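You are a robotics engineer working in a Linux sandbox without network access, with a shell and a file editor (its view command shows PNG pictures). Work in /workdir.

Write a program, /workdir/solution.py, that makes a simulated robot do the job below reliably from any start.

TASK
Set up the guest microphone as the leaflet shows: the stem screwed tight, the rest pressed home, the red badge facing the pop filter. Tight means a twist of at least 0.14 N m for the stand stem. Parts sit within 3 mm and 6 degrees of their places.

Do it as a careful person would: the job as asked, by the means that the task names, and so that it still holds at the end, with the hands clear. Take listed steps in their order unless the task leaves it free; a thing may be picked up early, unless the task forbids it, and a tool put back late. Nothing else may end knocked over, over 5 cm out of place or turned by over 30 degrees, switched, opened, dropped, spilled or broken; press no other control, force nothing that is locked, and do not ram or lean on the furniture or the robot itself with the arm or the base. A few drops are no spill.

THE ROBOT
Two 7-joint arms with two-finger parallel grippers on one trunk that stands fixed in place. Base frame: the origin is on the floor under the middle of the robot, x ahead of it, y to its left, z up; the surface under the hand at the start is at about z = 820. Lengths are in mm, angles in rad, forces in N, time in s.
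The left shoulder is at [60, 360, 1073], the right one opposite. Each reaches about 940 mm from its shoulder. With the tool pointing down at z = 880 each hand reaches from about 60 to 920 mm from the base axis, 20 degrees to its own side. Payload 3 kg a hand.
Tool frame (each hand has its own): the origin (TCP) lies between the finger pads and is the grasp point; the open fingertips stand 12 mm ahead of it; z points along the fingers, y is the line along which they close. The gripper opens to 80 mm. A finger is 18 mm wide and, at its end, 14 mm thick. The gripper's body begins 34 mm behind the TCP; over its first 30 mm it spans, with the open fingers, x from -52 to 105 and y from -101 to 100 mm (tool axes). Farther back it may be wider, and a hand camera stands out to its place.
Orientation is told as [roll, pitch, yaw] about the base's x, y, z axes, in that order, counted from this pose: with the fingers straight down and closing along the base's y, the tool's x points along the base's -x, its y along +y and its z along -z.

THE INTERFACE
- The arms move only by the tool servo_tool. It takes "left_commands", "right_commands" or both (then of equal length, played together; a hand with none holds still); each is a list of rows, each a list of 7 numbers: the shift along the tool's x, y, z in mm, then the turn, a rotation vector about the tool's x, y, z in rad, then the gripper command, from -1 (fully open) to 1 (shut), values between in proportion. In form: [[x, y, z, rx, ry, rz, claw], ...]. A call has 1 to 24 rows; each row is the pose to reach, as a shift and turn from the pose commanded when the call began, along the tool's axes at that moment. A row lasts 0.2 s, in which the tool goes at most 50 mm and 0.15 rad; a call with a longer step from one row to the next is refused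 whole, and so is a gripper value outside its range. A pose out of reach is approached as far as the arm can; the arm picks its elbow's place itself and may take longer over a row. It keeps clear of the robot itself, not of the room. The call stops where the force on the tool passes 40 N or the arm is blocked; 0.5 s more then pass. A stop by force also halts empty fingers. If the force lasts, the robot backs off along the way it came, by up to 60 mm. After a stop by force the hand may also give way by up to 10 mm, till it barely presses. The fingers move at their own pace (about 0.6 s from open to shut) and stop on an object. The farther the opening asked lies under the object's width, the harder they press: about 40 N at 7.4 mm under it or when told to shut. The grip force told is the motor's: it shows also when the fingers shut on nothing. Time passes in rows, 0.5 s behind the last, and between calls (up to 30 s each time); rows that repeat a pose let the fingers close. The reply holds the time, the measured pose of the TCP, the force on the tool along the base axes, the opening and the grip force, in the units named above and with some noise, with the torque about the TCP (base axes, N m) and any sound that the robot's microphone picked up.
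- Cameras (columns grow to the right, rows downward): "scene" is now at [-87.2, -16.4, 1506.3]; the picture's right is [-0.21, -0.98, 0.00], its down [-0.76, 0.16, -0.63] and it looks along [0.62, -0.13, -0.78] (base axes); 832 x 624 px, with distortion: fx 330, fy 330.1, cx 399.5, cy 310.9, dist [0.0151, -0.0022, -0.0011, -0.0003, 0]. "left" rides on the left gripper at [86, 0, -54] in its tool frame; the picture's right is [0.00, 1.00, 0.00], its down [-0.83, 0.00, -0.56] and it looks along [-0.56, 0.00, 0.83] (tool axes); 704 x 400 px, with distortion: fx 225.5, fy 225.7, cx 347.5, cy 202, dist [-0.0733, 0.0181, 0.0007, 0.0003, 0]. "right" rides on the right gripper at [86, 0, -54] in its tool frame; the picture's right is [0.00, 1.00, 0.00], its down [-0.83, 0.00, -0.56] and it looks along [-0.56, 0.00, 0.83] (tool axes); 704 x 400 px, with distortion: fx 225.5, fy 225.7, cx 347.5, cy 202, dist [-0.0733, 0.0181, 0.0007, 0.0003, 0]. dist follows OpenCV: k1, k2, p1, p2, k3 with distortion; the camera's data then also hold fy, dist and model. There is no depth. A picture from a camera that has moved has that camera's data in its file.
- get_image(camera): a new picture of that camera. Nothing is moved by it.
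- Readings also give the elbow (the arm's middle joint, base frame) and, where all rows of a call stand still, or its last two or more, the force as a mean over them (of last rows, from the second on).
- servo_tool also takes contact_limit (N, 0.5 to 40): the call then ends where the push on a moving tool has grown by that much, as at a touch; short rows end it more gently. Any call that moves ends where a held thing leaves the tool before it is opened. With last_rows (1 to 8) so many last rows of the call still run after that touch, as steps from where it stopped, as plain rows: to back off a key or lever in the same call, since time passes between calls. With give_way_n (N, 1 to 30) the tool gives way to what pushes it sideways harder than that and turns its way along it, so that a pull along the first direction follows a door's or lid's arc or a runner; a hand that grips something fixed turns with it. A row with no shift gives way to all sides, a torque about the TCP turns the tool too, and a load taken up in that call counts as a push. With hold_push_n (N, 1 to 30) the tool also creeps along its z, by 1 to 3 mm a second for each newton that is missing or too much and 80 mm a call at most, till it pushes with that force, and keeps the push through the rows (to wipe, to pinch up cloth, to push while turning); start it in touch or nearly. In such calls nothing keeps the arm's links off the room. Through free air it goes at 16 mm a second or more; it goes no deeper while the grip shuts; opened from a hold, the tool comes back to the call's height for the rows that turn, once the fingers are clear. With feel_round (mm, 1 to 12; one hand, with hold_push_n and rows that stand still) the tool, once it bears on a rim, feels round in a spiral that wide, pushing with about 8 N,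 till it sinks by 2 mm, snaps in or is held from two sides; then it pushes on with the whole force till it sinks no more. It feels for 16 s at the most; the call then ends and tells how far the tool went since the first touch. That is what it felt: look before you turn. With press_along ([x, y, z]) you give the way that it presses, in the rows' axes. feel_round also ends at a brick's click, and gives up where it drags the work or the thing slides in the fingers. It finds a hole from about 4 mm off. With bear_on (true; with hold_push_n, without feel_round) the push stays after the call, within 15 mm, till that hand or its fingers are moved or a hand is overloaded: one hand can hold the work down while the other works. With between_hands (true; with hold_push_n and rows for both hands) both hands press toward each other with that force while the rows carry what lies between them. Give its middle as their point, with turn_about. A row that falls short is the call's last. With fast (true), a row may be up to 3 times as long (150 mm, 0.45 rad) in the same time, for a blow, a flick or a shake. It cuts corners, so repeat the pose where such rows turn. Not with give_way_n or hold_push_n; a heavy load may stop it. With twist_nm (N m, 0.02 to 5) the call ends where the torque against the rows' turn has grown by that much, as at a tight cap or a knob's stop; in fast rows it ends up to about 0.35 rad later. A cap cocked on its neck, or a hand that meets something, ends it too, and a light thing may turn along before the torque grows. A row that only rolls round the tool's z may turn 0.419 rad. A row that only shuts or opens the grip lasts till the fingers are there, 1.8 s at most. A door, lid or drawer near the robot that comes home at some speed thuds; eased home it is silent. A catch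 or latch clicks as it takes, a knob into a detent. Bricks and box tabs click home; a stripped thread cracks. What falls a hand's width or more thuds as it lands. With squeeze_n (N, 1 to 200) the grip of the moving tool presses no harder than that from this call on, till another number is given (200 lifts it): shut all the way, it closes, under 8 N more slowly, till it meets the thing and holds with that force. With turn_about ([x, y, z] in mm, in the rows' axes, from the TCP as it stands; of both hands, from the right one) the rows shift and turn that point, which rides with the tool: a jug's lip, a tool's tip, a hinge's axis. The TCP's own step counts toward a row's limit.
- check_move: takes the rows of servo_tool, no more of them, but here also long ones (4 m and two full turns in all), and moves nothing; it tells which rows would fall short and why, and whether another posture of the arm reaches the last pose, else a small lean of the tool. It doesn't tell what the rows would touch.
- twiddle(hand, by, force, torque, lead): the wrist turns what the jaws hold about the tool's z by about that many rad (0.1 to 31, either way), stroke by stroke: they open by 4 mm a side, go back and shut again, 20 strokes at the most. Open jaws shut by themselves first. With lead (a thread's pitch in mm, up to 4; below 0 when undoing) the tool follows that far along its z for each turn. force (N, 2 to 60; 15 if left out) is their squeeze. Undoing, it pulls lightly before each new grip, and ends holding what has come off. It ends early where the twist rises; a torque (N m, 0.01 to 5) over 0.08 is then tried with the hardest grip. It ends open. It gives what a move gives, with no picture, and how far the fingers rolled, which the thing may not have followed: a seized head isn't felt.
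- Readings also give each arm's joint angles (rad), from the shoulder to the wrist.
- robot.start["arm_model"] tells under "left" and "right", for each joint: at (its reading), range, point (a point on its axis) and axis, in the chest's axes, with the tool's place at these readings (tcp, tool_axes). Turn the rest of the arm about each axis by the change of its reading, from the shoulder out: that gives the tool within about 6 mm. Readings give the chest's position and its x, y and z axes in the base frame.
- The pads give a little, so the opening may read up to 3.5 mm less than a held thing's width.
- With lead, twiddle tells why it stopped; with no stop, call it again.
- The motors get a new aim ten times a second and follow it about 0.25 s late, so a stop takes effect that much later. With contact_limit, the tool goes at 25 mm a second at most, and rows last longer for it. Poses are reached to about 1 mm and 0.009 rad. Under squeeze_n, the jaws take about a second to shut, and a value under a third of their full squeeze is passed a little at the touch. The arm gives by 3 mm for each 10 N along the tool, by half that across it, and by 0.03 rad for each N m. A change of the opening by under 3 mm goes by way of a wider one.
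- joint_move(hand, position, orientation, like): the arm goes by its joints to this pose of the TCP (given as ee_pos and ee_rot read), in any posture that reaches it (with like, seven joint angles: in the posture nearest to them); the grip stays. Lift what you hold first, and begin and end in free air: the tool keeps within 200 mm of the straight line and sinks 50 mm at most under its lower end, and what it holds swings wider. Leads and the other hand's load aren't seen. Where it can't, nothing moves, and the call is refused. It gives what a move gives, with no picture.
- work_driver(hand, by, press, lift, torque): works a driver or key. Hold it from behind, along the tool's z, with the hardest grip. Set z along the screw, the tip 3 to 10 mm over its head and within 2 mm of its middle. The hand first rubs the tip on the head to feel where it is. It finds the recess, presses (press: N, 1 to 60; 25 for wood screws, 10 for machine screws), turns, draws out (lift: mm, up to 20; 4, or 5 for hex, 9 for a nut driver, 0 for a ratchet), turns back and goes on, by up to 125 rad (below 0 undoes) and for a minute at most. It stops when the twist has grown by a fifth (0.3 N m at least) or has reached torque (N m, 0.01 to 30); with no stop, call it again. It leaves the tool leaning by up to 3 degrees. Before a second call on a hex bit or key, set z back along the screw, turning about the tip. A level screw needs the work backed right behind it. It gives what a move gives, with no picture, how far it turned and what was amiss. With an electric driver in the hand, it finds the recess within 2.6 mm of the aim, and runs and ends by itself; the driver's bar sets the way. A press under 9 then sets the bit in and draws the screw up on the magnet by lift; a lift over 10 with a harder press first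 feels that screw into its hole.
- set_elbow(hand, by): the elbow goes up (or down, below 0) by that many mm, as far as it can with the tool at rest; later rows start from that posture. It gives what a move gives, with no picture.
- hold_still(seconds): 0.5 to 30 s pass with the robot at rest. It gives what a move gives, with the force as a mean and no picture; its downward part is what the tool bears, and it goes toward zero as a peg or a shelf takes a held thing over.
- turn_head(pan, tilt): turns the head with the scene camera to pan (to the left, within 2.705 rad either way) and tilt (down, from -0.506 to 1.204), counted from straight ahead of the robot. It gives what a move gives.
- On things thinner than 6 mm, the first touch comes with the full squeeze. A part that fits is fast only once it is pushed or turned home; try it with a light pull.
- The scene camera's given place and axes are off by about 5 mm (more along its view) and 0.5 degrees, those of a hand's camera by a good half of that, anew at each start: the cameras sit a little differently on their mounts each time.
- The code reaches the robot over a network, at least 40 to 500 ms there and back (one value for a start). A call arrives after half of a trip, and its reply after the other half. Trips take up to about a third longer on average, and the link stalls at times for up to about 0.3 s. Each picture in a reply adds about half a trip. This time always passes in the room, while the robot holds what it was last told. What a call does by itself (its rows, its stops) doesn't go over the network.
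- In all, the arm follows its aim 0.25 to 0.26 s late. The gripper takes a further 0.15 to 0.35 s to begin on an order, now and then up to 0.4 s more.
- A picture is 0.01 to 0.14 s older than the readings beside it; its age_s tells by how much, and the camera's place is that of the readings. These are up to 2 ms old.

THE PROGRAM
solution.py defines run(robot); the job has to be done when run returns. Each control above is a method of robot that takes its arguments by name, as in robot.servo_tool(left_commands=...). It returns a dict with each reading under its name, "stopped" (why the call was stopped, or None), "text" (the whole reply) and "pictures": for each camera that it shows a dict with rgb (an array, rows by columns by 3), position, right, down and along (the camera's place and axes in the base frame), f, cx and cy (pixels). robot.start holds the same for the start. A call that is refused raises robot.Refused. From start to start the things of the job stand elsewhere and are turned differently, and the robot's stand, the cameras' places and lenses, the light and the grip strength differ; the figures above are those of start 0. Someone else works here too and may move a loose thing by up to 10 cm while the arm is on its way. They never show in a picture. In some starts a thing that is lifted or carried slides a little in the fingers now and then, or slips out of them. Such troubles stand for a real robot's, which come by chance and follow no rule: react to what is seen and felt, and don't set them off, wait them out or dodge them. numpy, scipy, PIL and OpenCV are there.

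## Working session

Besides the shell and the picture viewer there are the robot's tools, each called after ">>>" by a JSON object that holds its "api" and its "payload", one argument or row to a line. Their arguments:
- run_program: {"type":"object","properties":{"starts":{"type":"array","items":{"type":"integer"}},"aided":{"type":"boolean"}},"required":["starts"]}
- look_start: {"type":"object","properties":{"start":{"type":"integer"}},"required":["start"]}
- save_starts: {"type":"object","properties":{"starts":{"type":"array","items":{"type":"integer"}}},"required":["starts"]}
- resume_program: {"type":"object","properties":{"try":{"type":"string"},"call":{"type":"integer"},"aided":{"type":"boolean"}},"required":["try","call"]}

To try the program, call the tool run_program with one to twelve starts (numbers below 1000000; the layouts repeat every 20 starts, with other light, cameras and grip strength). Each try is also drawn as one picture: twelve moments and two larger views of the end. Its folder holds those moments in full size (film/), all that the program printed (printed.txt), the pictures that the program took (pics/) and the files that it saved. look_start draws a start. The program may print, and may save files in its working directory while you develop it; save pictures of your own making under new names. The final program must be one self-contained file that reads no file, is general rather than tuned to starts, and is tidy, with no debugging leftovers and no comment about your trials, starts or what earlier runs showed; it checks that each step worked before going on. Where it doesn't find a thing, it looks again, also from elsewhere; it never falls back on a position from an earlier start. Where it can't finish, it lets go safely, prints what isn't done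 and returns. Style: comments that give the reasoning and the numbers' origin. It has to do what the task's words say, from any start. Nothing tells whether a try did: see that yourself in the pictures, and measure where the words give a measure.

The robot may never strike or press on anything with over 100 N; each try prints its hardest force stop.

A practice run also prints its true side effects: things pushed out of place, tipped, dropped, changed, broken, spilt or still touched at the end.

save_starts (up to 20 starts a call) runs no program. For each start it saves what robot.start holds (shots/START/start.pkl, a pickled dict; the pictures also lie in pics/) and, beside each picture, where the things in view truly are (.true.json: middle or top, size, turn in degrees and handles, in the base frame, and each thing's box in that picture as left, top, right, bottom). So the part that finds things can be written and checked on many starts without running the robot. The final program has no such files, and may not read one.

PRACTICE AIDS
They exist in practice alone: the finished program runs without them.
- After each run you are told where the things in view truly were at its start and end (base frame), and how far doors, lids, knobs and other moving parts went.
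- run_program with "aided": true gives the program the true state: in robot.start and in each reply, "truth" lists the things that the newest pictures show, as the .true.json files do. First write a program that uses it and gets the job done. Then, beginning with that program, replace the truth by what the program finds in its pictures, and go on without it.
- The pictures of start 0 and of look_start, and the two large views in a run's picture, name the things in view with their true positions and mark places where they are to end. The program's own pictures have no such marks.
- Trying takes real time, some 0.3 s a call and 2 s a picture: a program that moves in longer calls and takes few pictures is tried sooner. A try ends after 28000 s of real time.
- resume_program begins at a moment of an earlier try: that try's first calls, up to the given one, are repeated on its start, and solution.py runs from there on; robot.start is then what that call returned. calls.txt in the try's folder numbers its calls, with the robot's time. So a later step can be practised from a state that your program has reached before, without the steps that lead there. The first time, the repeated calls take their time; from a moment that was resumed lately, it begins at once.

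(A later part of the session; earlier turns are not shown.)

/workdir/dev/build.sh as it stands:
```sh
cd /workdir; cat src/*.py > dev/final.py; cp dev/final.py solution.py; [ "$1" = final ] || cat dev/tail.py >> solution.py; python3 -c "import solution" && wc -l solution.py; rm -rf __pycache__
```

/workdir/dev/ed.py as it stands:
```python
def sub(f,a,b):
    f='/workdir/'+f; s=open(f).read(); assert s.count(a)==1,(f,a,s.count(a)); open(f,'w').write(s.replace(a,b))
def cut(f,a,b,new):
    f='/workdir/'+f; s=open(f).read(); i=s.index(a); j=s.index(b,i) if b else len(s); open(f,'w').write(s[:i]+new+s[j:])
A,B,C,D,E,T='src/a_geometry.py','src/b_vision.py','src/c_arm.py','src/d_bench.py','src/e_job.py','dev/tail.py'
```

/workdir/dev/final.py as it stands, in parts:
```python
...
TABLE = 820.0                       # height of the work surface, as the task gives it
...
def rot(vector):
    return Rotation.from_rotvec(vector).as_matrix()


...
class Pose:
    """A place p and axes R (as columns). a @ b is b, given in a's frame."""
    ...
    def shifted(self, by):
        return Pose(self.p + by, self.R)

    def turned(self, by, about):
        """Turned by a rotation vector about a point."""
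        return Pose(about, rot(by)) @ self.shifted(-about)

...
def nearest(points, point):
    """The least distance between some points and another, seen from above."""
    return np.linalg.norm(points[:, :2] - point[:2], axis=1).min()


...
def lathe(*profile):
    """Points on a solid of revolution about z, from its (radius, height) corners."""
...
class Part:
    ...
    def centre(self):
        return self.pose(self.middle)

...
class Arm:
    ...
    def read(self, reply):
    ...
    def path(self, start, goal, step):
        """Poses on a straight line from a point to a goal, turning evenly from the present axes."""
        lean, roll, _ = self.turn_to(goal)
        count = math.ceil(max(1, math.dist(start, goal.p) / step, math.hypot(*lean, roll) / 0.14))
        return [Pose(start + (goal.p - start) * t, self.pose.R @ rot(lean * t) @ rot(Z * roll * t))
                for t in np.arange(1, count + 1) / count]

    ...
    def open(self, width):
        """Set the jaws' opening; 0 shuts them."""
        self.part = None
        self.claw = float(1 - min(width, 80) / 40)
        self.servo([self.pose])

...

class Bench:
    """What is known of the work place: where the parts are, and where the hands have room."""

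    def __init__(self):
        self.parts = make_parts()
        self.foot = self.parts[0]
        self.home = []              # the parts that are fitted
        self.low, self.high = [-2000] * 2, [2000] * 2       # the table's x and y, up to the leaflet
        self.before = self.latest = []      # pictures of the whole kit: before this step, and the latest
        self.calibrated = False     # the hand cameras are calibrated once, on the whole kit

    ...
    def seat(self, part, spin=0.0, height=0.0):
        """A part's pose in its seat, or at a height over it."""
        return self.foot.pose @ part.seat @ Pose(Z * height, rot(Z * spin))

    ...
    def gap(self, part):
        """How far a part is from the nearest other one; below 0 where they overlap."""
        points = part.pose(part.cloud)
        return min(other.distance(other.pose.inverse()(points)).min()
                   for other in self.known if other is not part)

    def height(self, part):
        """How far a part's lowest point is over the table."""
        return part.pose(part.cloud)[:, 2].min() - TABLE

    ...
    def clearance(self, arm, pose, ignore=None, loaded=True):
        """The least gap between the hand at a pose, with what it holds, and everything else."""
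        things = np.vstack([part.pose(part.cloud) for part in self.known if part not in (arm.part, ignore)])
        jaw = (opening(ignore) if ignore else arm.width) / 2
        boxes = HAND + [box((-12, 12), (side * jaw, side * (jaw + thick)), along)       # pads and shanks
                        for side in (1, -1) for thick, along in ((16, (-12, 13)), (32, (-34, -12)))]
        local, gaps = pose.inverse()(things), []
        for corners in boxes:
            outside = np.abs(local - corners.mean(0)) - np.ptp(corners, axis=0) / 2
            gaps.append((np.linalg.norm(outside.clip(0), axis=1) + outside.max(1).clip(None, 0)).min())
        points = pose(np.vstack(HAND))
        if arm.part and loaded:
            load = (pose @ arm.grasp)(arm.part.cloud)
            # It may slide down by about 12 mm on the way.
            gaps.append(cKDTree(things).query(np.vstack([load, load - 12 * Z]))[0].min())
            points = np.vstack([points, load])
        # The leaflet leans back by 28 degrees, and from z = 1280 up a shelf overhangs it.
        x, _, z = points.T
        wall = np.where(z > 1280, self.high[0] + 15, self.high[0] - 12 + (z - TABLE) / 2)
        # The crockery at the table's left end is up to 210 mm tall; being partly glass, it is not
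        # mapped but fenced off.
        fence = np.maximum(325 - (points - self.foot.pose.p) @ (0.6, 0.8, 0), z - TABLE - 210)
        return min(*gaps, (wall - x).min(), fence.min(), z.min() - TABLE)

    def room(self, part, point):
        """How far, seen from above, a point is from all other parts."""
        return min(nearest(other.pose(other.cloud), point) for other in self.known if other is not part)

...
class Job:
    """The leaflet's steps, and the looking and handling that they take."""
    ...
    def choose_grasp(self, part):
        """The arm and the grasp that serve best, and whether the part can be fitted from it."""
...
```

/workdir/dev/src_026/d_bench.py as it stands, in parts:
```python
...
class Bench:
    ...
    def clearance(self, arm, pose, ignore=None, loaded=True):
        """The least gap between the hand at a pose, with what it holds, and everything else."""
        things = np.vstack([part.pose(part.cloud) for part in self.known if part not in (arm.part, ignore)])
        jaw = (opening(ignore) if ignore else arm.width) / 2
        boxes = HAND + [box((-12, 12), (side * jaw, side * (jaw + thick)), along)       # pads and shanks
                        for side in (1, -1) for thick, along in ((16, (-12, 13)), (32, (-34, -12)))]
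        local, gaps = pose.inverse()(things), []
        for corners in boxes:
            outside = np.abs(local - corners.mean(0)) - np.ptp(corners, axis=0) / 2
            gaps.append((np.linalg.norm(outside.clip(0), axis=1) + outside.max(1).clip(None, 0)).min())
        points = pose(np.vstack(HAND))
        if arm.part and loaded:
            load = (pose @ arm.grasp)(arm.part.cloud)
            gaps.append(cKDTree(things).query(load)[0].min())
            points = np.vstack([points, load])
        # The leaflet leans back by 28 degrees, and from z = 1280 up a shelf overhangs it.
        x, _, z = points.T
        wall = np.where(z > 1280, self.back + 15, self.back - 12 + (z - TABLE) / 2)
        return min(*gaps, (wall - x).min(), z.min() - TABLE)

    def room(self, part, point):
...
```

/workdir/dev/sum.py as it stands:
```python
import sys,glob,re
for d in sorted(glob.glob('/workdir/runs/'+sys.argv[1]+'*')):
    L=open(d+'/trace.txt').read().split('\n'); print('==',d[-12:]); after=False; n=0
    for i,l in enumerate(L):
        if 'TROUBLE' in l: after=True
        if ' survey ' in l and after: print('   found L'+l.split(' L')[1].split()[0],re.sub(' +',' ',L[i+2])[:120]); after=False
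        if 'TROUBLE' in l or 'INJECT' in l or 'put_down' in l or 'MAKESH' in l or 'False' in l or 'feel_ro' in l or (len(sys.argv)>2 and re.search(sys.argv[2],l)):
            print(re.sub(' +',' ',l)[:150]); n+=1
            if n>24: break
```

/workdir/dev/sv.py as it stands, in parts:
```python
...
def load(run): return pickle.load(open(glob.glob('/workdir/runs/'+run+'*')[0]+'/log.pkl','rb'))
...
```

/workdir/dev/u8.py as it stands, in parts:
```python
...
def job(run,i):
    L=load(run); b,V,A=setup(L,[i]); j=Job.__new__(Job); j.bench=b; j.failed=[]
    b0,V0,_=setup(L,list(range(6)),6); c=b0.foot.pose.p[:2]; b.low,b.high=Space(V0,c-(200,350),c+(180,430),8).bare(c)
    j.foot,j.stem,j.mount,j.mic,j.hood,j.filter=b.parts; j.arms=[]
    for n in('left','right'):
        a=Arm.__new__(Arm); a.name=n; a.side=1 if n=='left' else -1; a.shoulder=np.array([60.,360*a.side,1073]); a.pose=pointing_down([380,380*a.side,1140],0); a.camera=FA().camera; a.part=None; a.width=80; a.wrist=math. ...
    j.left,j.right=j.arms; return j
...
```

View /workdir/view/a.png

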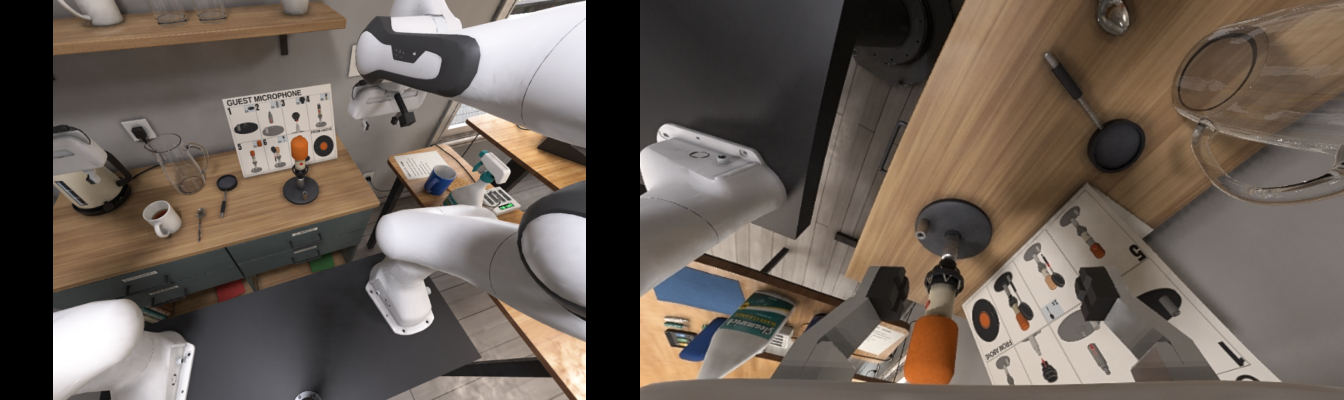

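```bash
cd /workdir && python3 - <<'E'
exec(open('dev/ed.py').read())
sub(D,'''

class Bench:''','''
# The jug and the mug left of the guest's place, with their handles, as cylinders 8 mm oversize:
# x and y from the foot, radius, height. Glass shows too poorly for them to be mapped each time.
CROCKERY = np.vstack([lathe((r, 30), (r, top), (0, top))[::3] + (x, y, 0) for x, y, r, top in (
    (160, 417, 72, 218), (160, 335, 34, 218), (-21, 485, 47, 103), (-75, 485, 30, 103))])


class Bench:''')
sub(D,'''        things = np.vstack([part.pose(part.cloud) for part in self.known if part not in (arm.part, ignore)])
''','''        things = np.vstack([part.pose(part.cloud) for part in self.known if part not in (arm.part, ignore)]
                           + [CROCKERY + self.foot.pose.p])
''')
cut(D,"        # The crockery at the table's left end","\n    def room(",'''        return min(*gaps, (wall - x).min(), z.min() - TABLE)
''')
E
sh dev/build.sh; cat > dev/u16.py <<'E'
exec(open('/workdir/dev/u8.py').read().split("if __name__")[0])
import json
from multiprocessing import Pool
NN={'foot':'microphone foot','stem':'stand stem','shock mount':'shock mount','microphone':'guest microphone','foam hood':'foam hood','pop filter':'pop filter'}
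j=job('033_start63',5); b=j.bench; LO=np.array(b.low)-j.foot.pose.p[:2]; HI=np.array(b.high)-j.foot.pose.p[:2]
def layout(s):
    T={}
    for f in glob.glob('/workdir/shots/%d/**/*.true.json'%s,recursive=True):
        d=json.load(open(f)); d=d if isinstance(d,list) else d.get('things',d); T.update({t['name']:t for t in d})
    return T
def one(s):
    T=layout(s); rg=np.random.default_rng(s); out=[]
    if not all(n in T for n in NN.values()): return ['%d incomplete'%s]
    for k in range(1,6):
      n=0
      while n<int(sys.argv[1]):
        for p in b.parts:
            t=T[NN[p.name]]; R=np.eye(3)
            if p is j.foot: R=rot(Z*math.pi)
            if p is j.filter: R=rot(Z*math.radians(t['yaw']+90))@rot(Y*math.pi/2)
            if p is j.mic: R=rot(Z*rg.uniform(0,6.28))
            p.pose=Pose(np.array(t['centre'])-R@p.middle,R)
        b.home=b.parts[1:k]
        for p in b.home: p.pose=b.seat(p)
        b.low,b.high=LO+j.foot.pose.p[:2],HI+j.foot.pose.p[:2]
        p=b.parts[k]; a=rg.uniform(0,6.28); p.pose=p.pose.turned(Z*rg.uniform(-.25,.25),p.centre).shifted(rg.uniform(45,100)*np.array([math.cos(a),math.sin(a),0]))
        c=p.pose(p.cloud)[:,:2]
        if b.gap(p)<8 or (c.max(0)>b.high).any() or (p.centre[:2]<b.low+20).any(): continue
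        n+=1
        try: arm,g,pr=j.choose_grasp(p); r='' if pr else 'makeshift'
        except Trouble:
            gaps=[nearest(o.pose(o.cloud),p.centre) for o in b.parts[k+1:]]; r='NOROOM near %.0f'%min(gaps+[999])
        out.append(r and '%d %s %s %s'%(s,p.name,(p.centre-j.foot.pose.p)[:2].round(),r))
    return out
print(LO,HI)
with Pool(8) as P: R=sum(P.map(one,range(20)),[])
print(len(R),sum('NOROOM' in r for r in R),sum('make' in r for r in R)); print('; '.join(r for r in R if r)[:3500])
E
nproc; time OMP_NUM_THREADS=1 OPENBLAS_NUM_THREADS=1 python3 dev/u16.py 8
```

```text
1530 solution.py
2
[-152.7 -274.9] [139.3 429.1]
800 0 35
0 stem [-71. -76.] makeshift; 0 stem [-123. -119.] makeshift; 0 stem [-122. -154.] makeshift; 0 stem [-125. -155.] makeshift; 0 stem [-117. -104.] makeshift; 2 shock mount [105. 153.] makeshift; 2 shock mount [102. 148.] makeshift; 2 shock mount [ 96. 130.] makeshift; 2 shock mount [ 95. 114.] makeshift; 2 shock mount [ 97. 116.] makeshift; 4 microphone [ 111. -212.] makeshift; 5 stem [-106.   74.] makeshift; 5 stem [-80.  75.] makeshift; 5 shock mount [-47. 148.] makeshift; 8 stem [ -83. -152.] makeshift; 8 stem [ -84. -156.] makeshift; 11 stem [-59.  90.] makeshift; 11 stem [-64. 157.] makeshift; 11 stem [-89. 167.] makeshift; 12 stem [-102.   85.] makeshift; 12 stem [-111.  104.] makeshift; 12 stem [-38.  86.] makeshift; 12 stem [-90.  79.] makeshift; 12 stem [-106.   90.] makeshift; 13 stem [   9. -189.] makeshift; 13 microphone [ 106. -230.] makeshift; 14 stem [ -9. 399.] makeshift; 14 stem [-17. 408.] makeshift; 14 stem [-69. 407.] makeshift; 16 stem [ -39. -107.] makeshift; 17 stem [ -25. -133.] makeshift; 18 microphone [ 104. -217.] makeshift; 19 stem [ 121. -140.] makeshift; 19 shock mount [-128.   75.] makeshift; 19 shock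 mount [-94.  69.] makeshift
real	2m59.022s
user	5m44.832s
sys	0m0.201s
```

```bash
cd /workdir && cat >> dev/tail.py <<'E'
# force a makeshift grasp once for the parts named in dev/force.txt
if _os.path.exists('/workdir/dev/force.txt'):
    _F=set(open('/workdir/dev/force.txt').read().strip().split(',')); _pg=Job.proper_grasps; _pd=Job.put_down
    Job.proper_grasps=lambda self,p:[] if p.name in _F else _pg(self,p)
    def _pd2(self,arm,**k): n=arm.part.name; _pd(self,arm,**k); _F.discard(n)
    Job.put_down=_pd2
E
sh dev/build.sh; echo 4 > dev/home.txt; awk '$2>470 && $2<530' runs/037_start206/calls.txt | tr '\n' ';' | cut -c1-900
```

```text
1536 solution.py
203 470.9 s servo_tool;204 472.7 s servo_tool;205 473.9 s servo_tool;206 475.4 s servo_tool;207 475.6 s get_image;208 478.3 s servo_tool;209 478.5 s get_image;210 479.7 s servo_tool;211 481.9 s servo_tool;212 483.4 s servo_tool;213 486.2 s servo_tool;214 486.4 s get_image;215 489.1 s servo_tool;216 489.3 s get_image;217 492.7 s servo_tool;218 493.0 s get_image;219 496.3 s servo_tool;220 498.0 s set_elbow;221 500.4 s servo_tool;222 501.8 s set_elbow;223 502.1 s get_image;224 504.8 s servo_tool;225 505.0 s get_image;226 508.3 s servo_tool;227 508.5 s get_image;228 514.6 s servo_tool;229 517.6 s servo_tool;230 522.5 s servo_tool;231 524.0 s servo_tool;232 525.9 s set_elbow;233 527.5 s servo_tool;234 527.7 s get_image;235 529.3 s servo_tool;
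```

>>> {"api": "resume_program", "payload": {
  "try": "037_start206",
  "call": 425,
  "aided": true
}}

```text
start 206: the program ran to its end; ended at 1019 s after 66 calls; force stops 0; side effects: none; picture: runs/038_start206/film.png
truly, at the start (base frame, mm): guest microphone middle [393.0, -377.0, 884.0], turned 178.0 degrees; stand stem middle [364.0, -185.0, 855.0], turned 52.0 degrees; shock mount middle [526.0, -39.0, 845.0], turned -75.0 degrees; foam hood middle [470.0, -340.0, 851.0], turned 120.0 degrees; pop filter middle [466.0, 68.0, 827.0], turned -95.0 degrees; microphone foot middle [470.0, -165.0, 845.0], turned -90.0 degrees; spray bottle trigger middle [222.0, -645.0, 1045.0], turned to -0.0 degrees (shut 0.0, open 20.0); water jug middle [630.0, 230.0, 925.0], turned -90.0 degrees; leaflet middle [699.0, -165.0, 953.0], turned -90.0 degrees; teaspoon middle [420.0, 220.0, 827.0], turned -5.0 degrees; tumbler middle [700.0, 0.0, 1368.0], turned -90.0 degrees; tumbler middle [700.0, 100.0, 1368.0], turned -90.0 degrees; mug middle [430.0, 320.0, 867.0], turned 180.0 degrees; spray bottle middle [185.0, -645.0, 955.0], turned 180.0 degrees; mug middle [315.0, -660.0, 867.0], turned 110.0 degrees; cards drawer middle [463.0, -136.0, 691.0], slid to 0.0 (shut 0.0, open 300.0)
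truly, at the end (base frame, mm): guest microphone middle [470.0, -166.0, 988.0], turned -91.0 degrees; stand stem middle [469.0, -165.0, 882.0], turned 103.0 degrees; shock mount middle [469.0, -165.0, 929.0], turned -104.0 degrees; foam hood middle [470.0, -166.0, 1034.0], turned 130.0 degrees; pop filter middle [413.0, -165.0, 954.0], turned -90.0 degrees; mug middle [430.0, 320.0, 867.0], turned 180.0 degrees; spray bottle trigger middle [222.0, -645.0, 1045.0], turned to -0.0 degrees (shut 0.0, open 20.0); kettle lid middle [661.0, 564.0, 1035.0], turned to -0.0 degrees (shut 0.0, open 82.0); teaspoon middle [420.0, 220.0, 827.0], turned -5.0 degrees; kettle switch middle [564.0, 512.0, 858.0], turned to 0.0 degrees (shut 0.0, open 14.0); water jug middle [630.0, 230.0, 925.0], turned -90.0 degrees; microphone foot middle [469.0, -165.0, 845.0], turned -90.0 degrees; kettle middle [660.0, 536.0, 934.0], turned -90.0 degrees; spray bottle middle [185.0, -645.0, 955.0], turned 180.0 degrees; mug middle [315.0, -660.0, 867.0], turned 110.0 degrees; succulent middle [710.0, -230.0, 1374.0], turned -90.0 degrees
truly, parts that move: spray bottle trigger turns from 0 (shut) to 20 (open) degrees: -0 at the start, -0 to -0 on the way, -0 at the end; cards drawer slides from 0 (shut) to 300 (open) mm: 0 at the start, 0 to 0 on the way, 0 at the end; kettle lid turns from 0 (shut) to 82 (open) degrees: -0 at the start, -0 to -0 on the way, -0 at the end; kettle switch turns from 0 (shut) to 14 (open) degrees: 0 at the start, 0 to 0 on the way, 0 at the end; on air switch turns from 0 (shut) to 24 (open) degrees: -0 at the start, -0 to -0 on the way, -0 at the end; cleaning drawer slides from 0 (shut) to 300 (open) mm: 0 at the start, 0 to 0 on the way, 0 at the end; stationery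 drawer slides from 0 (shut) to 300 (open) mm: 0 at the start, 0 to 0 on the way, 0 at the end
The microphone is set up.
```

```bash
cd /workdir && python3 dev/sum.py 038 "joint_m|leant|pick" | head; rm dev/home.txt
```

```text
== 038_start206
 961.6 pick pop filter #32 L7 True left yaw 168 pitch -0 w 12.8 g 42 clear 16
```

>>> {"api": "run_program", "payload": {
  "starts": [205],
  "aided": true
}}

```text
start 205: the program ran to its end; ended at 614 s after 294 calls; force stops 0; side effects: none; picture: runs/039_start205/film.png
truly, at the start (base frame, mm): guest microphone middle [424.0, 59.0, 884.0], turned -172.0 degrees; stand stem middle [409.0, -73.0, 855.0], turned 70.0 degrees; shock mount middle [518.0, 66.0, 845.0], turned -102.0 degrees; foam hood middle [569.0, -185.0, 851.0], turned -86.0 degrees; pop filter middle [523.0, 171.0, 827.0], turned -86.0 degrees; succulent middle [760.0, -130.0, 1374.0], turned -90.0 degrees; water jug middle [680.0, 330.0, 925.0], turned -90.0 degrees; teaspoon middle [470.0, 320.0, 827.0], turned -5.0 degrees; mug middle [480.0, 420.0, 867.0], turned 180.0 degrees; microphone foot middle [520.0, -65.0, 845.0], turned -90.0 degrees; tumbler middle [750.0, 200.0, 1368.0], turned -90.0 degrees; leaflet middle [744.0, 10.0, 953.0], turned -90.0 degrees; tumbler middle [750.0, 100.0, 1368.0], turned -90.0 degrees; on air switch middle [858.0, -415.0, 1120.0], turned to -0.0 degrees (shut 0.0, open 24.0); mug middle [780.0, 370.0, 1369.0], turned 140.0 degrees
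truly, at the end (base frame, mm): guest microphone middle [521.0, -65.0, 988.0], turned -92.0 degrees; stand stem middle [520.0, -66.0, 882.0], turned 87.0 degrees; shock mount middle [520.0, -66.0, 929.0], turned -62.0 degrees; foam hood middle [521.0, -65.0, 1034.0], turned -77.0 degrees; pop filter middle [464.0, -65.0, 954.0], turned -90.0 degrees; spray bottle trigger middle [272.0, -545.0, 1045.0], turned to -0.0 degrees (shut 0.0, open 20.0); mug middle [480.0, 420.0, 867.0], turned 180.0 degrees; spray bottle middle [235.0, -545.0, 955.0], turned 180.0 degrees; mug middle [365.0, -560.0, 867.0], turned 110.0 degrees; teaspoon middle [470.0, 320.0, 827.0], turned -5.0 degrees; water jug middle [680.0, 330.0, 925.0], turned -90.0 degrees; tumbler middle [230.0, -635.0, 866.0], turned -90.0 degrees; script sheet middle [505.0, -620.0, 820.0], its own corners [[419.0, -715.0, 820.0], [565.0, -733.0, 821.0], [591.0, -525.0, 820.0], [444.0, -507.0, 820.0]], 100% lying open; coaster middle [355.0, -675.0, 823.0], turned -73.0 degrees; kettle switch middle [614.0, 612.0, 858.0], turned to 0.0 degrees (shut 0.0, open 14.0)
truly, parts that move: on air switch turns from 0 (shut) to 24 (open) degrees: -0 at the start, -0 to -0 on the way, -0 at the end; kettle switch turns from 0 (shut) to 14 (open) degrees: 0 at the start, 0 to 0 on the way, 0 at the end; kettle lid turns from 0 (shut) to 82 (open) degrees: -0 at the start, -0 to -0 on the way, -0 at the end; spray bottle trigger turns from 0 (shut) to 20 (open) degrees: -0 at the start, -0 to -0 on the way, -0 at the end; cards drawer slides from 0 (shut) to 300 (open) mm: 0 at the start, 0 to 0 on the way, 0 at the end; cleaning drawer slides from 0 (shut) to 300 (open) mm: 0 at the start, 0 to 0 on the way, 0 at the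 end; stationery drawer slides from 0 (shut) to 300 (open) mm: 0 at the start, 0 to 0 on the way, 0 at the end
The microphone is set up.
```

```bash
cd /workdir && python3 dev/sum.py 039 "joint_m|leant|reach.*row [2-9]" | head -20
```

```text
== 039_start205
```

```bash
cd /workdir && python3 - <<'E'
import json,glob,os
C=[l.split() for l in open('runs/037_start205/calls.txt')]
P=sorted(glob.glob('runs/037_start205/pics/*.json')); 
imgs=[c for c in C if c[3]=='get_image']; P=P[-len(imgs):]; m={c[0]:p for c,p in zip(imgs,P)}
out=[]
for c in C[205:315]:
    if c[0] in m: d=json.load(open(m[c[0]])); out.append('#%s %s%s'%(c[0],os.path.basename(m[c[0]])[4],[round(x) for x in d['position']]))
    else: out.append({'servo_tool':'s','set_elbow':'E','joint_move':'J'}.get(c[3],c[3])+('%.0f'%(float(c[1])-float(C[int(c[0])-2][1]))))
print(' '.join(out))
E
```

```text
s1 s3 #208 r[489, -161, 913] s1 s1 s1 s2 s1 #214 r[488, -159, 937] s2 s2 #217 r[434, -56, 1172] s2 s1 s1 #221 r[435, -56, 1146] s1 s1 s1 s5 s3 s2 s1 s2 #230 r[407, -145, 1157] s3 #232 r[410, 10, 1159] s1 s3 E2 s2 s2 #238 l[424, 206, 1145] s3 #240 l[320, -57, 1123] s3 #242 l[496, 138, 1055] s3 s2 #245 r[424, -340, 1144] s3 #247 r[322, -76, 1125] s3 #249 r[497, -271, 1054] s5 s3 s5 s1 s1 #255 l[555, 172, 926] s1 s1 s1 s2 #260 l[559, 172, 890] s1 s1 s1 s1 s1 #266 l[559, 173, 915] s2 s3 s2 E2 s4 #272 l[404, -65, 1034] #273 r[511, -298, 1046] s3 s5 s10 s4 s3 s1 s2 s1 s5 s1 s2 s4 s1 s3 #288 l[422, 207, 1144] s4 #290 l[322, -58, 1124] s1 s3 s1 #294 l[496, 137, 1054] s3 s3 #297 r[424, -339, 1142] s3 #299 r[322, -76, 1124] s1 s3 s1 #303 r[496, -272, 1055] s13 s3 s5 s1 s1 #309 l[552, 172, 926] s1 s1 s1 s2 #314 l[556, 172, 890] s2
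```

```bash
cd /workdir && cat > solution.py <<'E'
def run(robot):
    print(' | '.join(l for l in robot.start["text"].split('\n') if not l.startswith(('right_','chest','head')))[:900])
    for t in robot.get_image(camera="right").get('truth',[]):
        if t['name']=='pop filter': print(t)
E
python3 - <<'E'
from PIL import Image
import glob
C=[l.split() for l in open('/workdir/runs/037_start205/calls.txt')]
P=sorted(glob.glob('/workdir/runs/037_start205/pics/*.png')); imgs=[c for c in C if c[3]=='get_image']; m=dict(zip([c[0] for c in imgs],P[-len(imgs):]))
w=Image.new('RGB',(1408,400)); w.paste(Image.open(m['272']),(0,0)); w.paste(Image.open(m['273']),(704,0)); w.save('/workdir/view/a.png')
E
```

```text
(no output)
```

>>> {"api": "resume_program", "payload": {
  "try": "037_start205",
  "call": 274,
  "aided": true
}}

```text
start 205: the program ran to its end; ended at 575 s after 1 calls; force stops 0; side effects: gm filter is still touched; picture: runs/040_start205/film.png
truly, at the start (base frame, mm): guest microphone middle [424.0, 59.0, 884.0], turned -172.0 degrees; stand stem middle [409.0, -73.0, 855.0], turned 70.0 degrees; shock mount middle [518.0, 66.0, 845.0], turned -102.0 degrees; foam hood middle [569.0, -185.0, 851.0], turned -86.0 degrees; pop filter middle [523.0, 171.0, 827.0], turned -86.0 degrees; succulent middle [760.0, -130.0, 1374.0], turned -90.0 degrees; water jug middle [680.0, 330.0, 925.0], turned -90.0 degrees; teaspoon middle [470.0, 320.0, 827.0], turned -5.0 degrees; mug middle [480.0, 420.0, 867.0], turned 180.0 degrees; microphone foot middle [520.0, -65.0, 845.0], turned -90.0 degrees; tumbler middle [750.0, 200.0, 1368.0], turned -90.0 degrees; leaflet middle [744.0, 10.0, 953.0], turned -90.0 degrees; tumbler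 middle [750.0, 100.0, 1368.0], turned -90.0 degrees; on air switch middle [858.0, -415.0, 1120.0], turned to -0.0 degrees (shut 0.0, open 24.0); mug middle [780.0, 370.0, 1369.0], turned 140.0 degrees
truly, at the end (base frame, mm): guest microphone middle [521.0, -65.0, 988.0], turned -92.0 degrees; stand stem middle [520.0, -65.0, 882.0], turned 88.0 degrees; shock mount middle [520.0, -65.0, 929.0], turned -53.0 degrees; foam hood middle [521.0, -65.0, 1034.0], turned -76.0 degrees; pop filter middle [468.0, -65.0, 974.0], turned -98.0 degrees; microphone foot middle [520.0, -65.0, 845.0], turned -90.0 degrees; cards drawer middle [513.0, -36.0, 691.0], slid to 0.0 (shut 0.0, open 300.0); leaflet middle [744.0, 10.0, 953.0], turned -90.0 degrees; cleaning drawer middle [513.0, -36.0, 536.0], slid to 0.0 (shut 0.0, open 300.0); teaspoon middle [470.0, 320.0, 827.0], turned -5.0 degrees; succulent middle [760.0, -130.0, 1374.0], turned -90.0 degrees; spray bottle trigger middle [272.0, -545.0, 1045.0], turned to -0.0 degrees (shut 0.0, open 20.0); mug middle [365.0, -560.0, 867.0], turned 110.0 degrees
truly, parts that move: on air switch turns from 0 (shut) to 24 (open) degrees: -0 at the start, -0 to -0 on the way, -0 at the end; kettle switch turns from 0 (shut) to 14 (open) degrees: 0 at the start, 0 to 0 on the way, 0 at the end; kettle lid turns from 0 (shut) to 82 (open) degrees: -0 at the start, -0 to -0 on the way, -0 at the end; spray bottle trigger turns from 0 (shut) to 20 (open) degrees: -0 at the start, -0 to -0 on the way, -0 at the end; cards drawer slides from 0 (shut) to 300 (open) mm: 0 at the start, 0 to 0 on the way, 0 at the end; cleaning drawer slides from 0 (shut) to 300 (open) mm: 0 at the start, 0 to 0 on the way, 0 at the end; stationery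 drawer slides from 0 (shut) to 300 (open) mm: 0 at the start, 0 to 0 on the way, 0 at the end
time: 573.9 | left_ee_pos: [455.4, -62.2, 922.3] | left_ee_rot: [2.881, 1.531, -0.52] | left_ft_force: [-0.6, -0.9, 1.1] | left_ft_torque: [-0.02, 0.03, 0.02] | left_grip_width: 12.5 | left_gripper_force: 31.0 | left_joint angles: [0.557, 0.429, 0.48, 2.44, -2.429, 1.501, -0.342] | left_elbow: [206.2, 222.5, 1330.1] | left joints allow a turn about the tool's z of: [3.316, -2.793] | stopped in row 4 (left hand): the force on the tool changed by as much as was asked; the commanded pose now lies on the row's line, as far along as the tool got
{'name': 'pop filter', 'centre': [468.0, -65.0, 974.0], 'size': [80.0, 14.0, 208.0], 'yaw': -98.0, 'tilt': 4, 'foot_top_z': [869.0, 1078.0]}
```

View /workdir/view/a.png

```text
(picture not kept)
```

```bash
cd /workdir && sh dev/build.sh final
```

```text
1419 solution.py
```

```bash
cd /workdir && echo "stem,shock mount,microphone" > dev/force.txt && sh dev/build.sh
```

```text
1536 solution.py
```

>>> {"api": "run_program", "payload": {
  "starts": [72,62,79],
  "aided": true
}}

```text
start 72: the program ran to its end; ended at 803 s after 439 calls; force stops 0; side effects: none; picture: runs/041_start72/film.png
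truly, at the start (base frame, mm): guest microphone middle [458.0, 19.0, 884.0], turned -66.0 degrees; stand stem middle [412.0, -81.0, 855.0], turned 173.0 degrees; shock mount middle [538.0, 6.0, 845.0], turned -82.0 degrees; foam hood middle [432.0, -309.0, 851.0], turned 171.0 degrees; pop filter middle [523.0, 120.0, 827.0], turned -92.0 degrees; leaflet middle [722.0, -157.0, 953.0], turned -89.0 degrees; tumbler middle [750.0, 150.0, 1368.0], turned -90.0 degrees; tumbler middle [750.0, 50.0, 1368.0], turned -90.0 degrees; microphone foot middle [520.0, -115.0, 845.0], turned -90.0 degrees; water jug middle [680.0, 280.0, 925.0], turned -90.0 degrees; teaspoon middle [470.0, 270.0, 827.0], turned -5.0 degrees; mug middle [780.0, 320.0, 1369.0], turned 140.0 degrees; mug middle [480.0, 370.0, 867.0], turned 180.0 degrees; succulent middle [760.0, -180.0, 1374.0], turned -90.0 degrees; spray bottle trigger middle [272.0, -595.0, 1045.0], turned to -0.0 degrees (shut 0.0, open 20.0); mug middle [365.0, -610.0, 867.0], turned 110.0 degrees
truly, at the end (base frame, mm): guest microphone middle [520.0, -115.0, 988.0], turned -89.0 degrees; stand stem middle [519.0, -115.0, 882.0], turned -146.0 degrees; shock mount middle [519.0, -115.0, 929.0], turned 68.0 degrees; foam hood middle [520.0, -115.0, 1034.0], turned 160.0 degrees; pop filter middle [463.0, -115.0, 954.0], turned -90.0 degrees; spray bottle trigger middle [272.0, -595.0, 1045.0], turned to -0.0 degrees (shut 0.0, open 20.0); mug middle [480.0, 370.0, 867.0], turned 180.0 degrees; spray bottle middle [235.0, -595.0, 955.0], turned -180.0 degrees; teaspoon middle [470.0, 270.0, 827.0], turned -5.0 degrees; mug middle [365.0, -610.0, 867.0], turned 110.0 degrees; water jug middle [680.0, 280.0, 925.0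], turned -90.0 degrees; kettle switch middle [613.0, 563.0, 858.0], turned to 0.0 degrees (shut 0.0, open 14.0); microphone foot middle [519.0, -115.0, 845.0], turned -90.0 degrees; mug middle [735.0, 505.0, 1369.0], turned -110.0 degrees; tumbler middle [230.0, -685.0, 866.0], turned -90.0 degrees; script sheet middle [505.0, -670.0, 820.0], its own corners [[419.0, -765.0, 820.0], [566.0, -783.0, 821.0], [591.0, -575.0, 820.0], [444.0, -557.0, 820.0]], 100% lying open
truly, parts that move: spray bottle trigger turns from 0 (shut) to 20 (open) degrees: -0 at the start, -0 to -0 on the way, -0 at the end; kettle switch turns from 0 (shut) to 14 (open) degrees: 0 at the start, 0 to 0 on the way, 0 at the end; kettle lid turns from 0 (shut) to 82 (open) degrees: -0 at the start, -0 to -0 on the way, -0 at the end; cards drawer slides from 0 (shut) to 300 (open) mm: 0 at the start, 0 to 0 on the way, 0 at the end; on air switch turns from 0 (shut) to 24 (open) degrees: -0 at the start, -0 to -0 on the way, -0 at the end; cleaning drawer slides from 0 (shut) to 300 (open) mm: 0 at the start, 0 to 0 on the way, 0 at the end; stationery drawer slides from 0 (shut) to 300 (open) mm: 0 at the start, 0 to 0 on the way, 0 at the end
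Trying again: the stem is not where it was.
The microphone is set up.

start 62: the program ran to its end; ended at 965 s after 427 calls; force stops 0; side effects: none; picture: runs/041_start62/film.png
truly, at the start (base frame, mm): guest microphone middle [639.0, -248.0, 884.0], turned -27.0 degrees; stand stem middle [606.0, 45.0, 855.0], turned 83.0 degrees; shock mount middle [760.0, 63.0, 845.0], turned 106.0 degrees; foam hood middle [774.0, -226.0, 851.0], turned -142.0 degrees; pop filter middle [700.0, 178.0, 827.0], turned -92.0 degrees; spray bottle trigger middle [472.0, -545.0, 1045.0], turned to -0.0 degrees (shut 0.0, open 20.0); spray bottle middle [435.0, -545.0, 955.0], turned -180.0 degrees; mug middle [565.0, -560.0, 867.0], turned 110.0 degrees; teaspoon middle [670.0, 320.0, 827.0], turned -5.0 degrees; microphone foot middle [720.0, -65.0, 845.0], turned -90.0 degrees; tumbler middle [430.0, -635.0, 866.0], turned -90.0 degrees; mug middle [680.0, 420.0, 867.0], turned 180.0 degrees
truly, at the end (base frame, mm): guest microphone middle [719.0, -65.0, 988.0], turned -89.0 degrees; stand stem middle [719.0, -65.0, 882.0], turned 119.0 degrees; shock mount middle [719.0, -65.0, 929.0], turned 133.0 degrees; foam hood middle [719.0, -65.0, 1034.0], turned -150.0 degrees; pop filter middle [663.0, -65.0, 954.0], turned -89.0 degrees; spray bottle trigger middle [472.0, -545.0, 1045.0], turned to -0.0 degrees (shut 0.0, open 20.0); spray bottle middle [435.0, -545.0, 955.0], turned -180.0 degrees; mug middle [565.0, -560.0, 867.0], turned 110.0 degrees; tumbler middle [430.0, -635.0, 866.0], turned -90.0 degrees; mug middle [680.0, 420.0, 867.0], turned 180.0 degrees; cleaning cloth middle [253.0, -627.0, 821.0], its own corners [[143.0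, -527.0, 821.0], [156.0, -734.0, 821.0], [355.0, -723.0, 821.0], [342.0, -517.0, 822.0]], 100% lying open; teaspoon middle [670.0, 320.0, 827.0], turned -5.0 degrees
truly, parts that move: spray bottle trigger turns from 0 (shut) to 20 (open) degrees: -0 at the start, -0 to -0 on the way, -0 at the end; cards drawer slides from 0 (shut) to 300 (open) mm: 0 at the start, 0 to 0 on the way, 0 at the end; on air switch turns from 0 (shut) to 24 (open) degrees: -0 at the start, -0 to -0 on the way, -0 at the end; cleaning drawer slides from 0 (shut) to 300 (open) mm: 0 at the start, 0 to 0 on the way, 0 at the end; stationery drawer slides from 0 (shut) to 300 (open) mm: 0 at the start, 0 to 0 on the way, 0 at the end
Trying again: the stem is not where it was.
Trying again: the shock mount is not where it was.
The microphone is set up.

start 79: the program ran to its end; ended at 704 s after 406 calls; force stops 0; side effects: none; picture: runs/041_start79/film.png
truly, at the start (base frame, mm): guest microphone middle [451.0, -101.0, 884.0], turned 45.0 degrees; stand stem middle [642.0, -267.0, 855.0], turned -116.0 degrees; shock mount middle [502.0, 5.0, 845.0], turned -97.0 degrees; foam hood middle [572.0, -307.0, 851.0], turned -15.0 degrees; pop filter middle [570.0, 124.0, 827.0], turned -95.0 degrees; tumbler middle [800.0, 50.0, 1368.0], turned -90.0 degrees; water jug middle [730.0, 280.0, 925.0], turned -90.0 degrees; mug middle [830.0, 320.0, 1369.0], turned 140.0 degrees; spray bottle trigger middle [322.0, -595.0, 1045.0], turned to -0.0 degrees (shut 0.0, open 20.0); succulent middle [810.0, -180.0, 1374.0], turned -90.0 degrees; leaflet middle [802.0, -124.0, 953.0], turned -90.0 degrees; teaspoon middle [520.0, 270.0, 827.0], turned -5.0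 degrees; microphone foot middle [570.0, -115.0, 845.0], turned -90.0 degrees; mug middle [530.0, 370.0, 867.0], turned 180.0 degrees; mug middle [415.0, -610.0, 867.0], turned 110.0 degrees; spray bottle middle [285.0, -595.0, 955.0], turned 180.0 degrees
truly, at the end (base frame, mm): guest microphone middle [570.0, -115.0, 988.0], turned -89.0 degrees; stand stem middle [570.0, -115.0, 882.0], turned -99.0 degrees; shock mount middle [570.0, -115.0, 929.0], turned -14.0 degrees; foam hood middle [570.0, -115.0, 1034.0], turned -25.0 degrees; pop filter middle [514.0, -115.0, 954.0], turned -91.0 degrees; spray bottle trigger middle [322.0, -595.0, 1045.0], turned to -0.0 degrees (shut 0.0, open 20.0); mug middle [530.0, 370.0, 867.0], turned 180.0 degrees; spray bottle middle [285.0, -595.0, 955.0], turned 180.0 degrees; mug middle [415.0, -610.0, 867.0], turned 110.0 degrees; teaspoon middle [520.0, 270.0, 827.0], turned -5.0 degrees; water jug middle [730.0, 280.0, 925.0], turned -90.0 degrees; tumbler middle [280.0, -685.0, 866.0], turned -90.0 degrees; kettle switch middle [664.0, 562.0, 858.0], turned to 0.0 degrees (shut 0.0, open 14.0); microphone foot middle [570.0, -115.0, 845.0], turned -90.0 degrees
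truly, parts that move: spray bottle trigger turns from 0 (shut) to 20 (open) degrees: -0 at the start, -0 to -0 on the way, -0 at the end; kettle switch turns from 0 (shut) to 14 (open) degrees: 0 at the start, 0 to 0 on the way, 0 at the end; cards drawer slides from 0 (shut) to 300 (open) mm: 0 at the start, 0 to 0 on the way, 0 at the end; on air switch turns from 0 (shut) to 24 (open) degrees: -0 at the start, -0 to -0 on the way, -0 at the end; cleaning drawer slides from 0 (shut) to 300 (open) mm: 0 at the start, 0 to 0 on the way, 0 at the end; stationery drawer slides from 0 (shut) to 300 (open) mm: 0 at the start, 0 to 0 on the way, 0 at the end
The microphone is set up.
```

```bash
cd /workdir && rm dev/force.txt; sh dev/build.sh final; python3 dev/sum.py 041 "leant" | cut -c1-130 | head -60
```

```text
1419 solution.py
== /041_start62
 62.4 TROUBLE the stem is not where it was | stem T[606 45 855] y83 t0
   found L12  stem at [605.5 45.3 855.5] tilt 0.0 spin 0.0 T[606 45 855] y83 t0
 125.6 pick stem #51 L14 MAKESHIFT left yaw -150 pitch 40 w 24.1 g 44 clear 24
 133.8 put_down left #56 L14 [590.8 63.2 898.2]
 447.6 TROUBLE the shock mount is not where it was | shock mount T[668 56 845] y108 t0
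   found L44  shock mount at [667.8 56.1 845. ] tilt 0.0 spin -0.0 T[668 56 845] y108 t0
 512.8 pick shock mount #184 L46 MAKESHIFT left yaw 170 pitch 40 w 57.0 g 44 clear 18
 521.1 put_down left #189 L46 [587.7 60.3 896.1]
 659.2 pick microphone #261 L67 MAKESHIFT left yaw 180 pitch 40 w 35.3 g 44 clear 82
 671.7 put_down left #268 L67 [586.1 62.2 961.3]
== /041_start72
 53.0 TROUBLE the stem is not where it was | stem T[412 -81 855] y173 t0
   found L13  stem at [411.2 -81.4 855. ] tilt 0.4 spin 0.0 T[412 -81 855] y173 t0
 108.3 pick stem #58 L15 MAKESHIFT left yaw -170 pitch 70 w 23.8 g 41 clear 24
 115.8 put_down left #64 L15 [ 405.4 -141.3 921.3]
 429.1 pick shock mount #193 L42 MAKESHIFT left yaw 40 pitch 70 w 56.8 g 41 clear 3
 445.6 put_down left #202 L42 [ 410.2 -137.9 906.9]
 560.8 pick microphone #279 L63 MAKESHIFT left yaw 180 pitch 40 w 35.6 g 41 clear 51
 567.6 put_down left #284 L63 [381.5 8.4 959.4]
== /041_start79
 51.4 pick stem #25 L7 MAKESHIFT right yaw -0 pitch 80 w 24.2 g 32 clear 24
 65.2 put_down right #33 L7 [ 471.8 -250.6 925.2]
 326.0 pick shock mount #160 L32 MAKESHIFT left yaw 60 pitch 50 w 56.7 g 32 clear 28
 339.1 put_down left #166 L32 [444.3 52.6 900.9]
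 455.0 pick microphone #242 L53 MAKESHIFT left yaw -180 pitch 40 w 35.6 g 32 clear 60
 461.8 put_down left #247 L53 [432.3 9.3 961.3]
```

```bash
cd /workdir; ls dev/*.txt; sh dev/build.sh final; grep -c "development hooks" solution.py; awk 'length>110{print FILENAME": "FNR": "length}' solution.py; mkdir -p dev/src_041 && cp src/*.py dev/src_041/; md5sum solution.py; ls runs | tail -3
```

```text
dev/drop_off.txt
1419 solution.py
0
b2ba38e4bda65d1c40404a71d691292f  solution.py
041_start62
041_start72
041_start79
```

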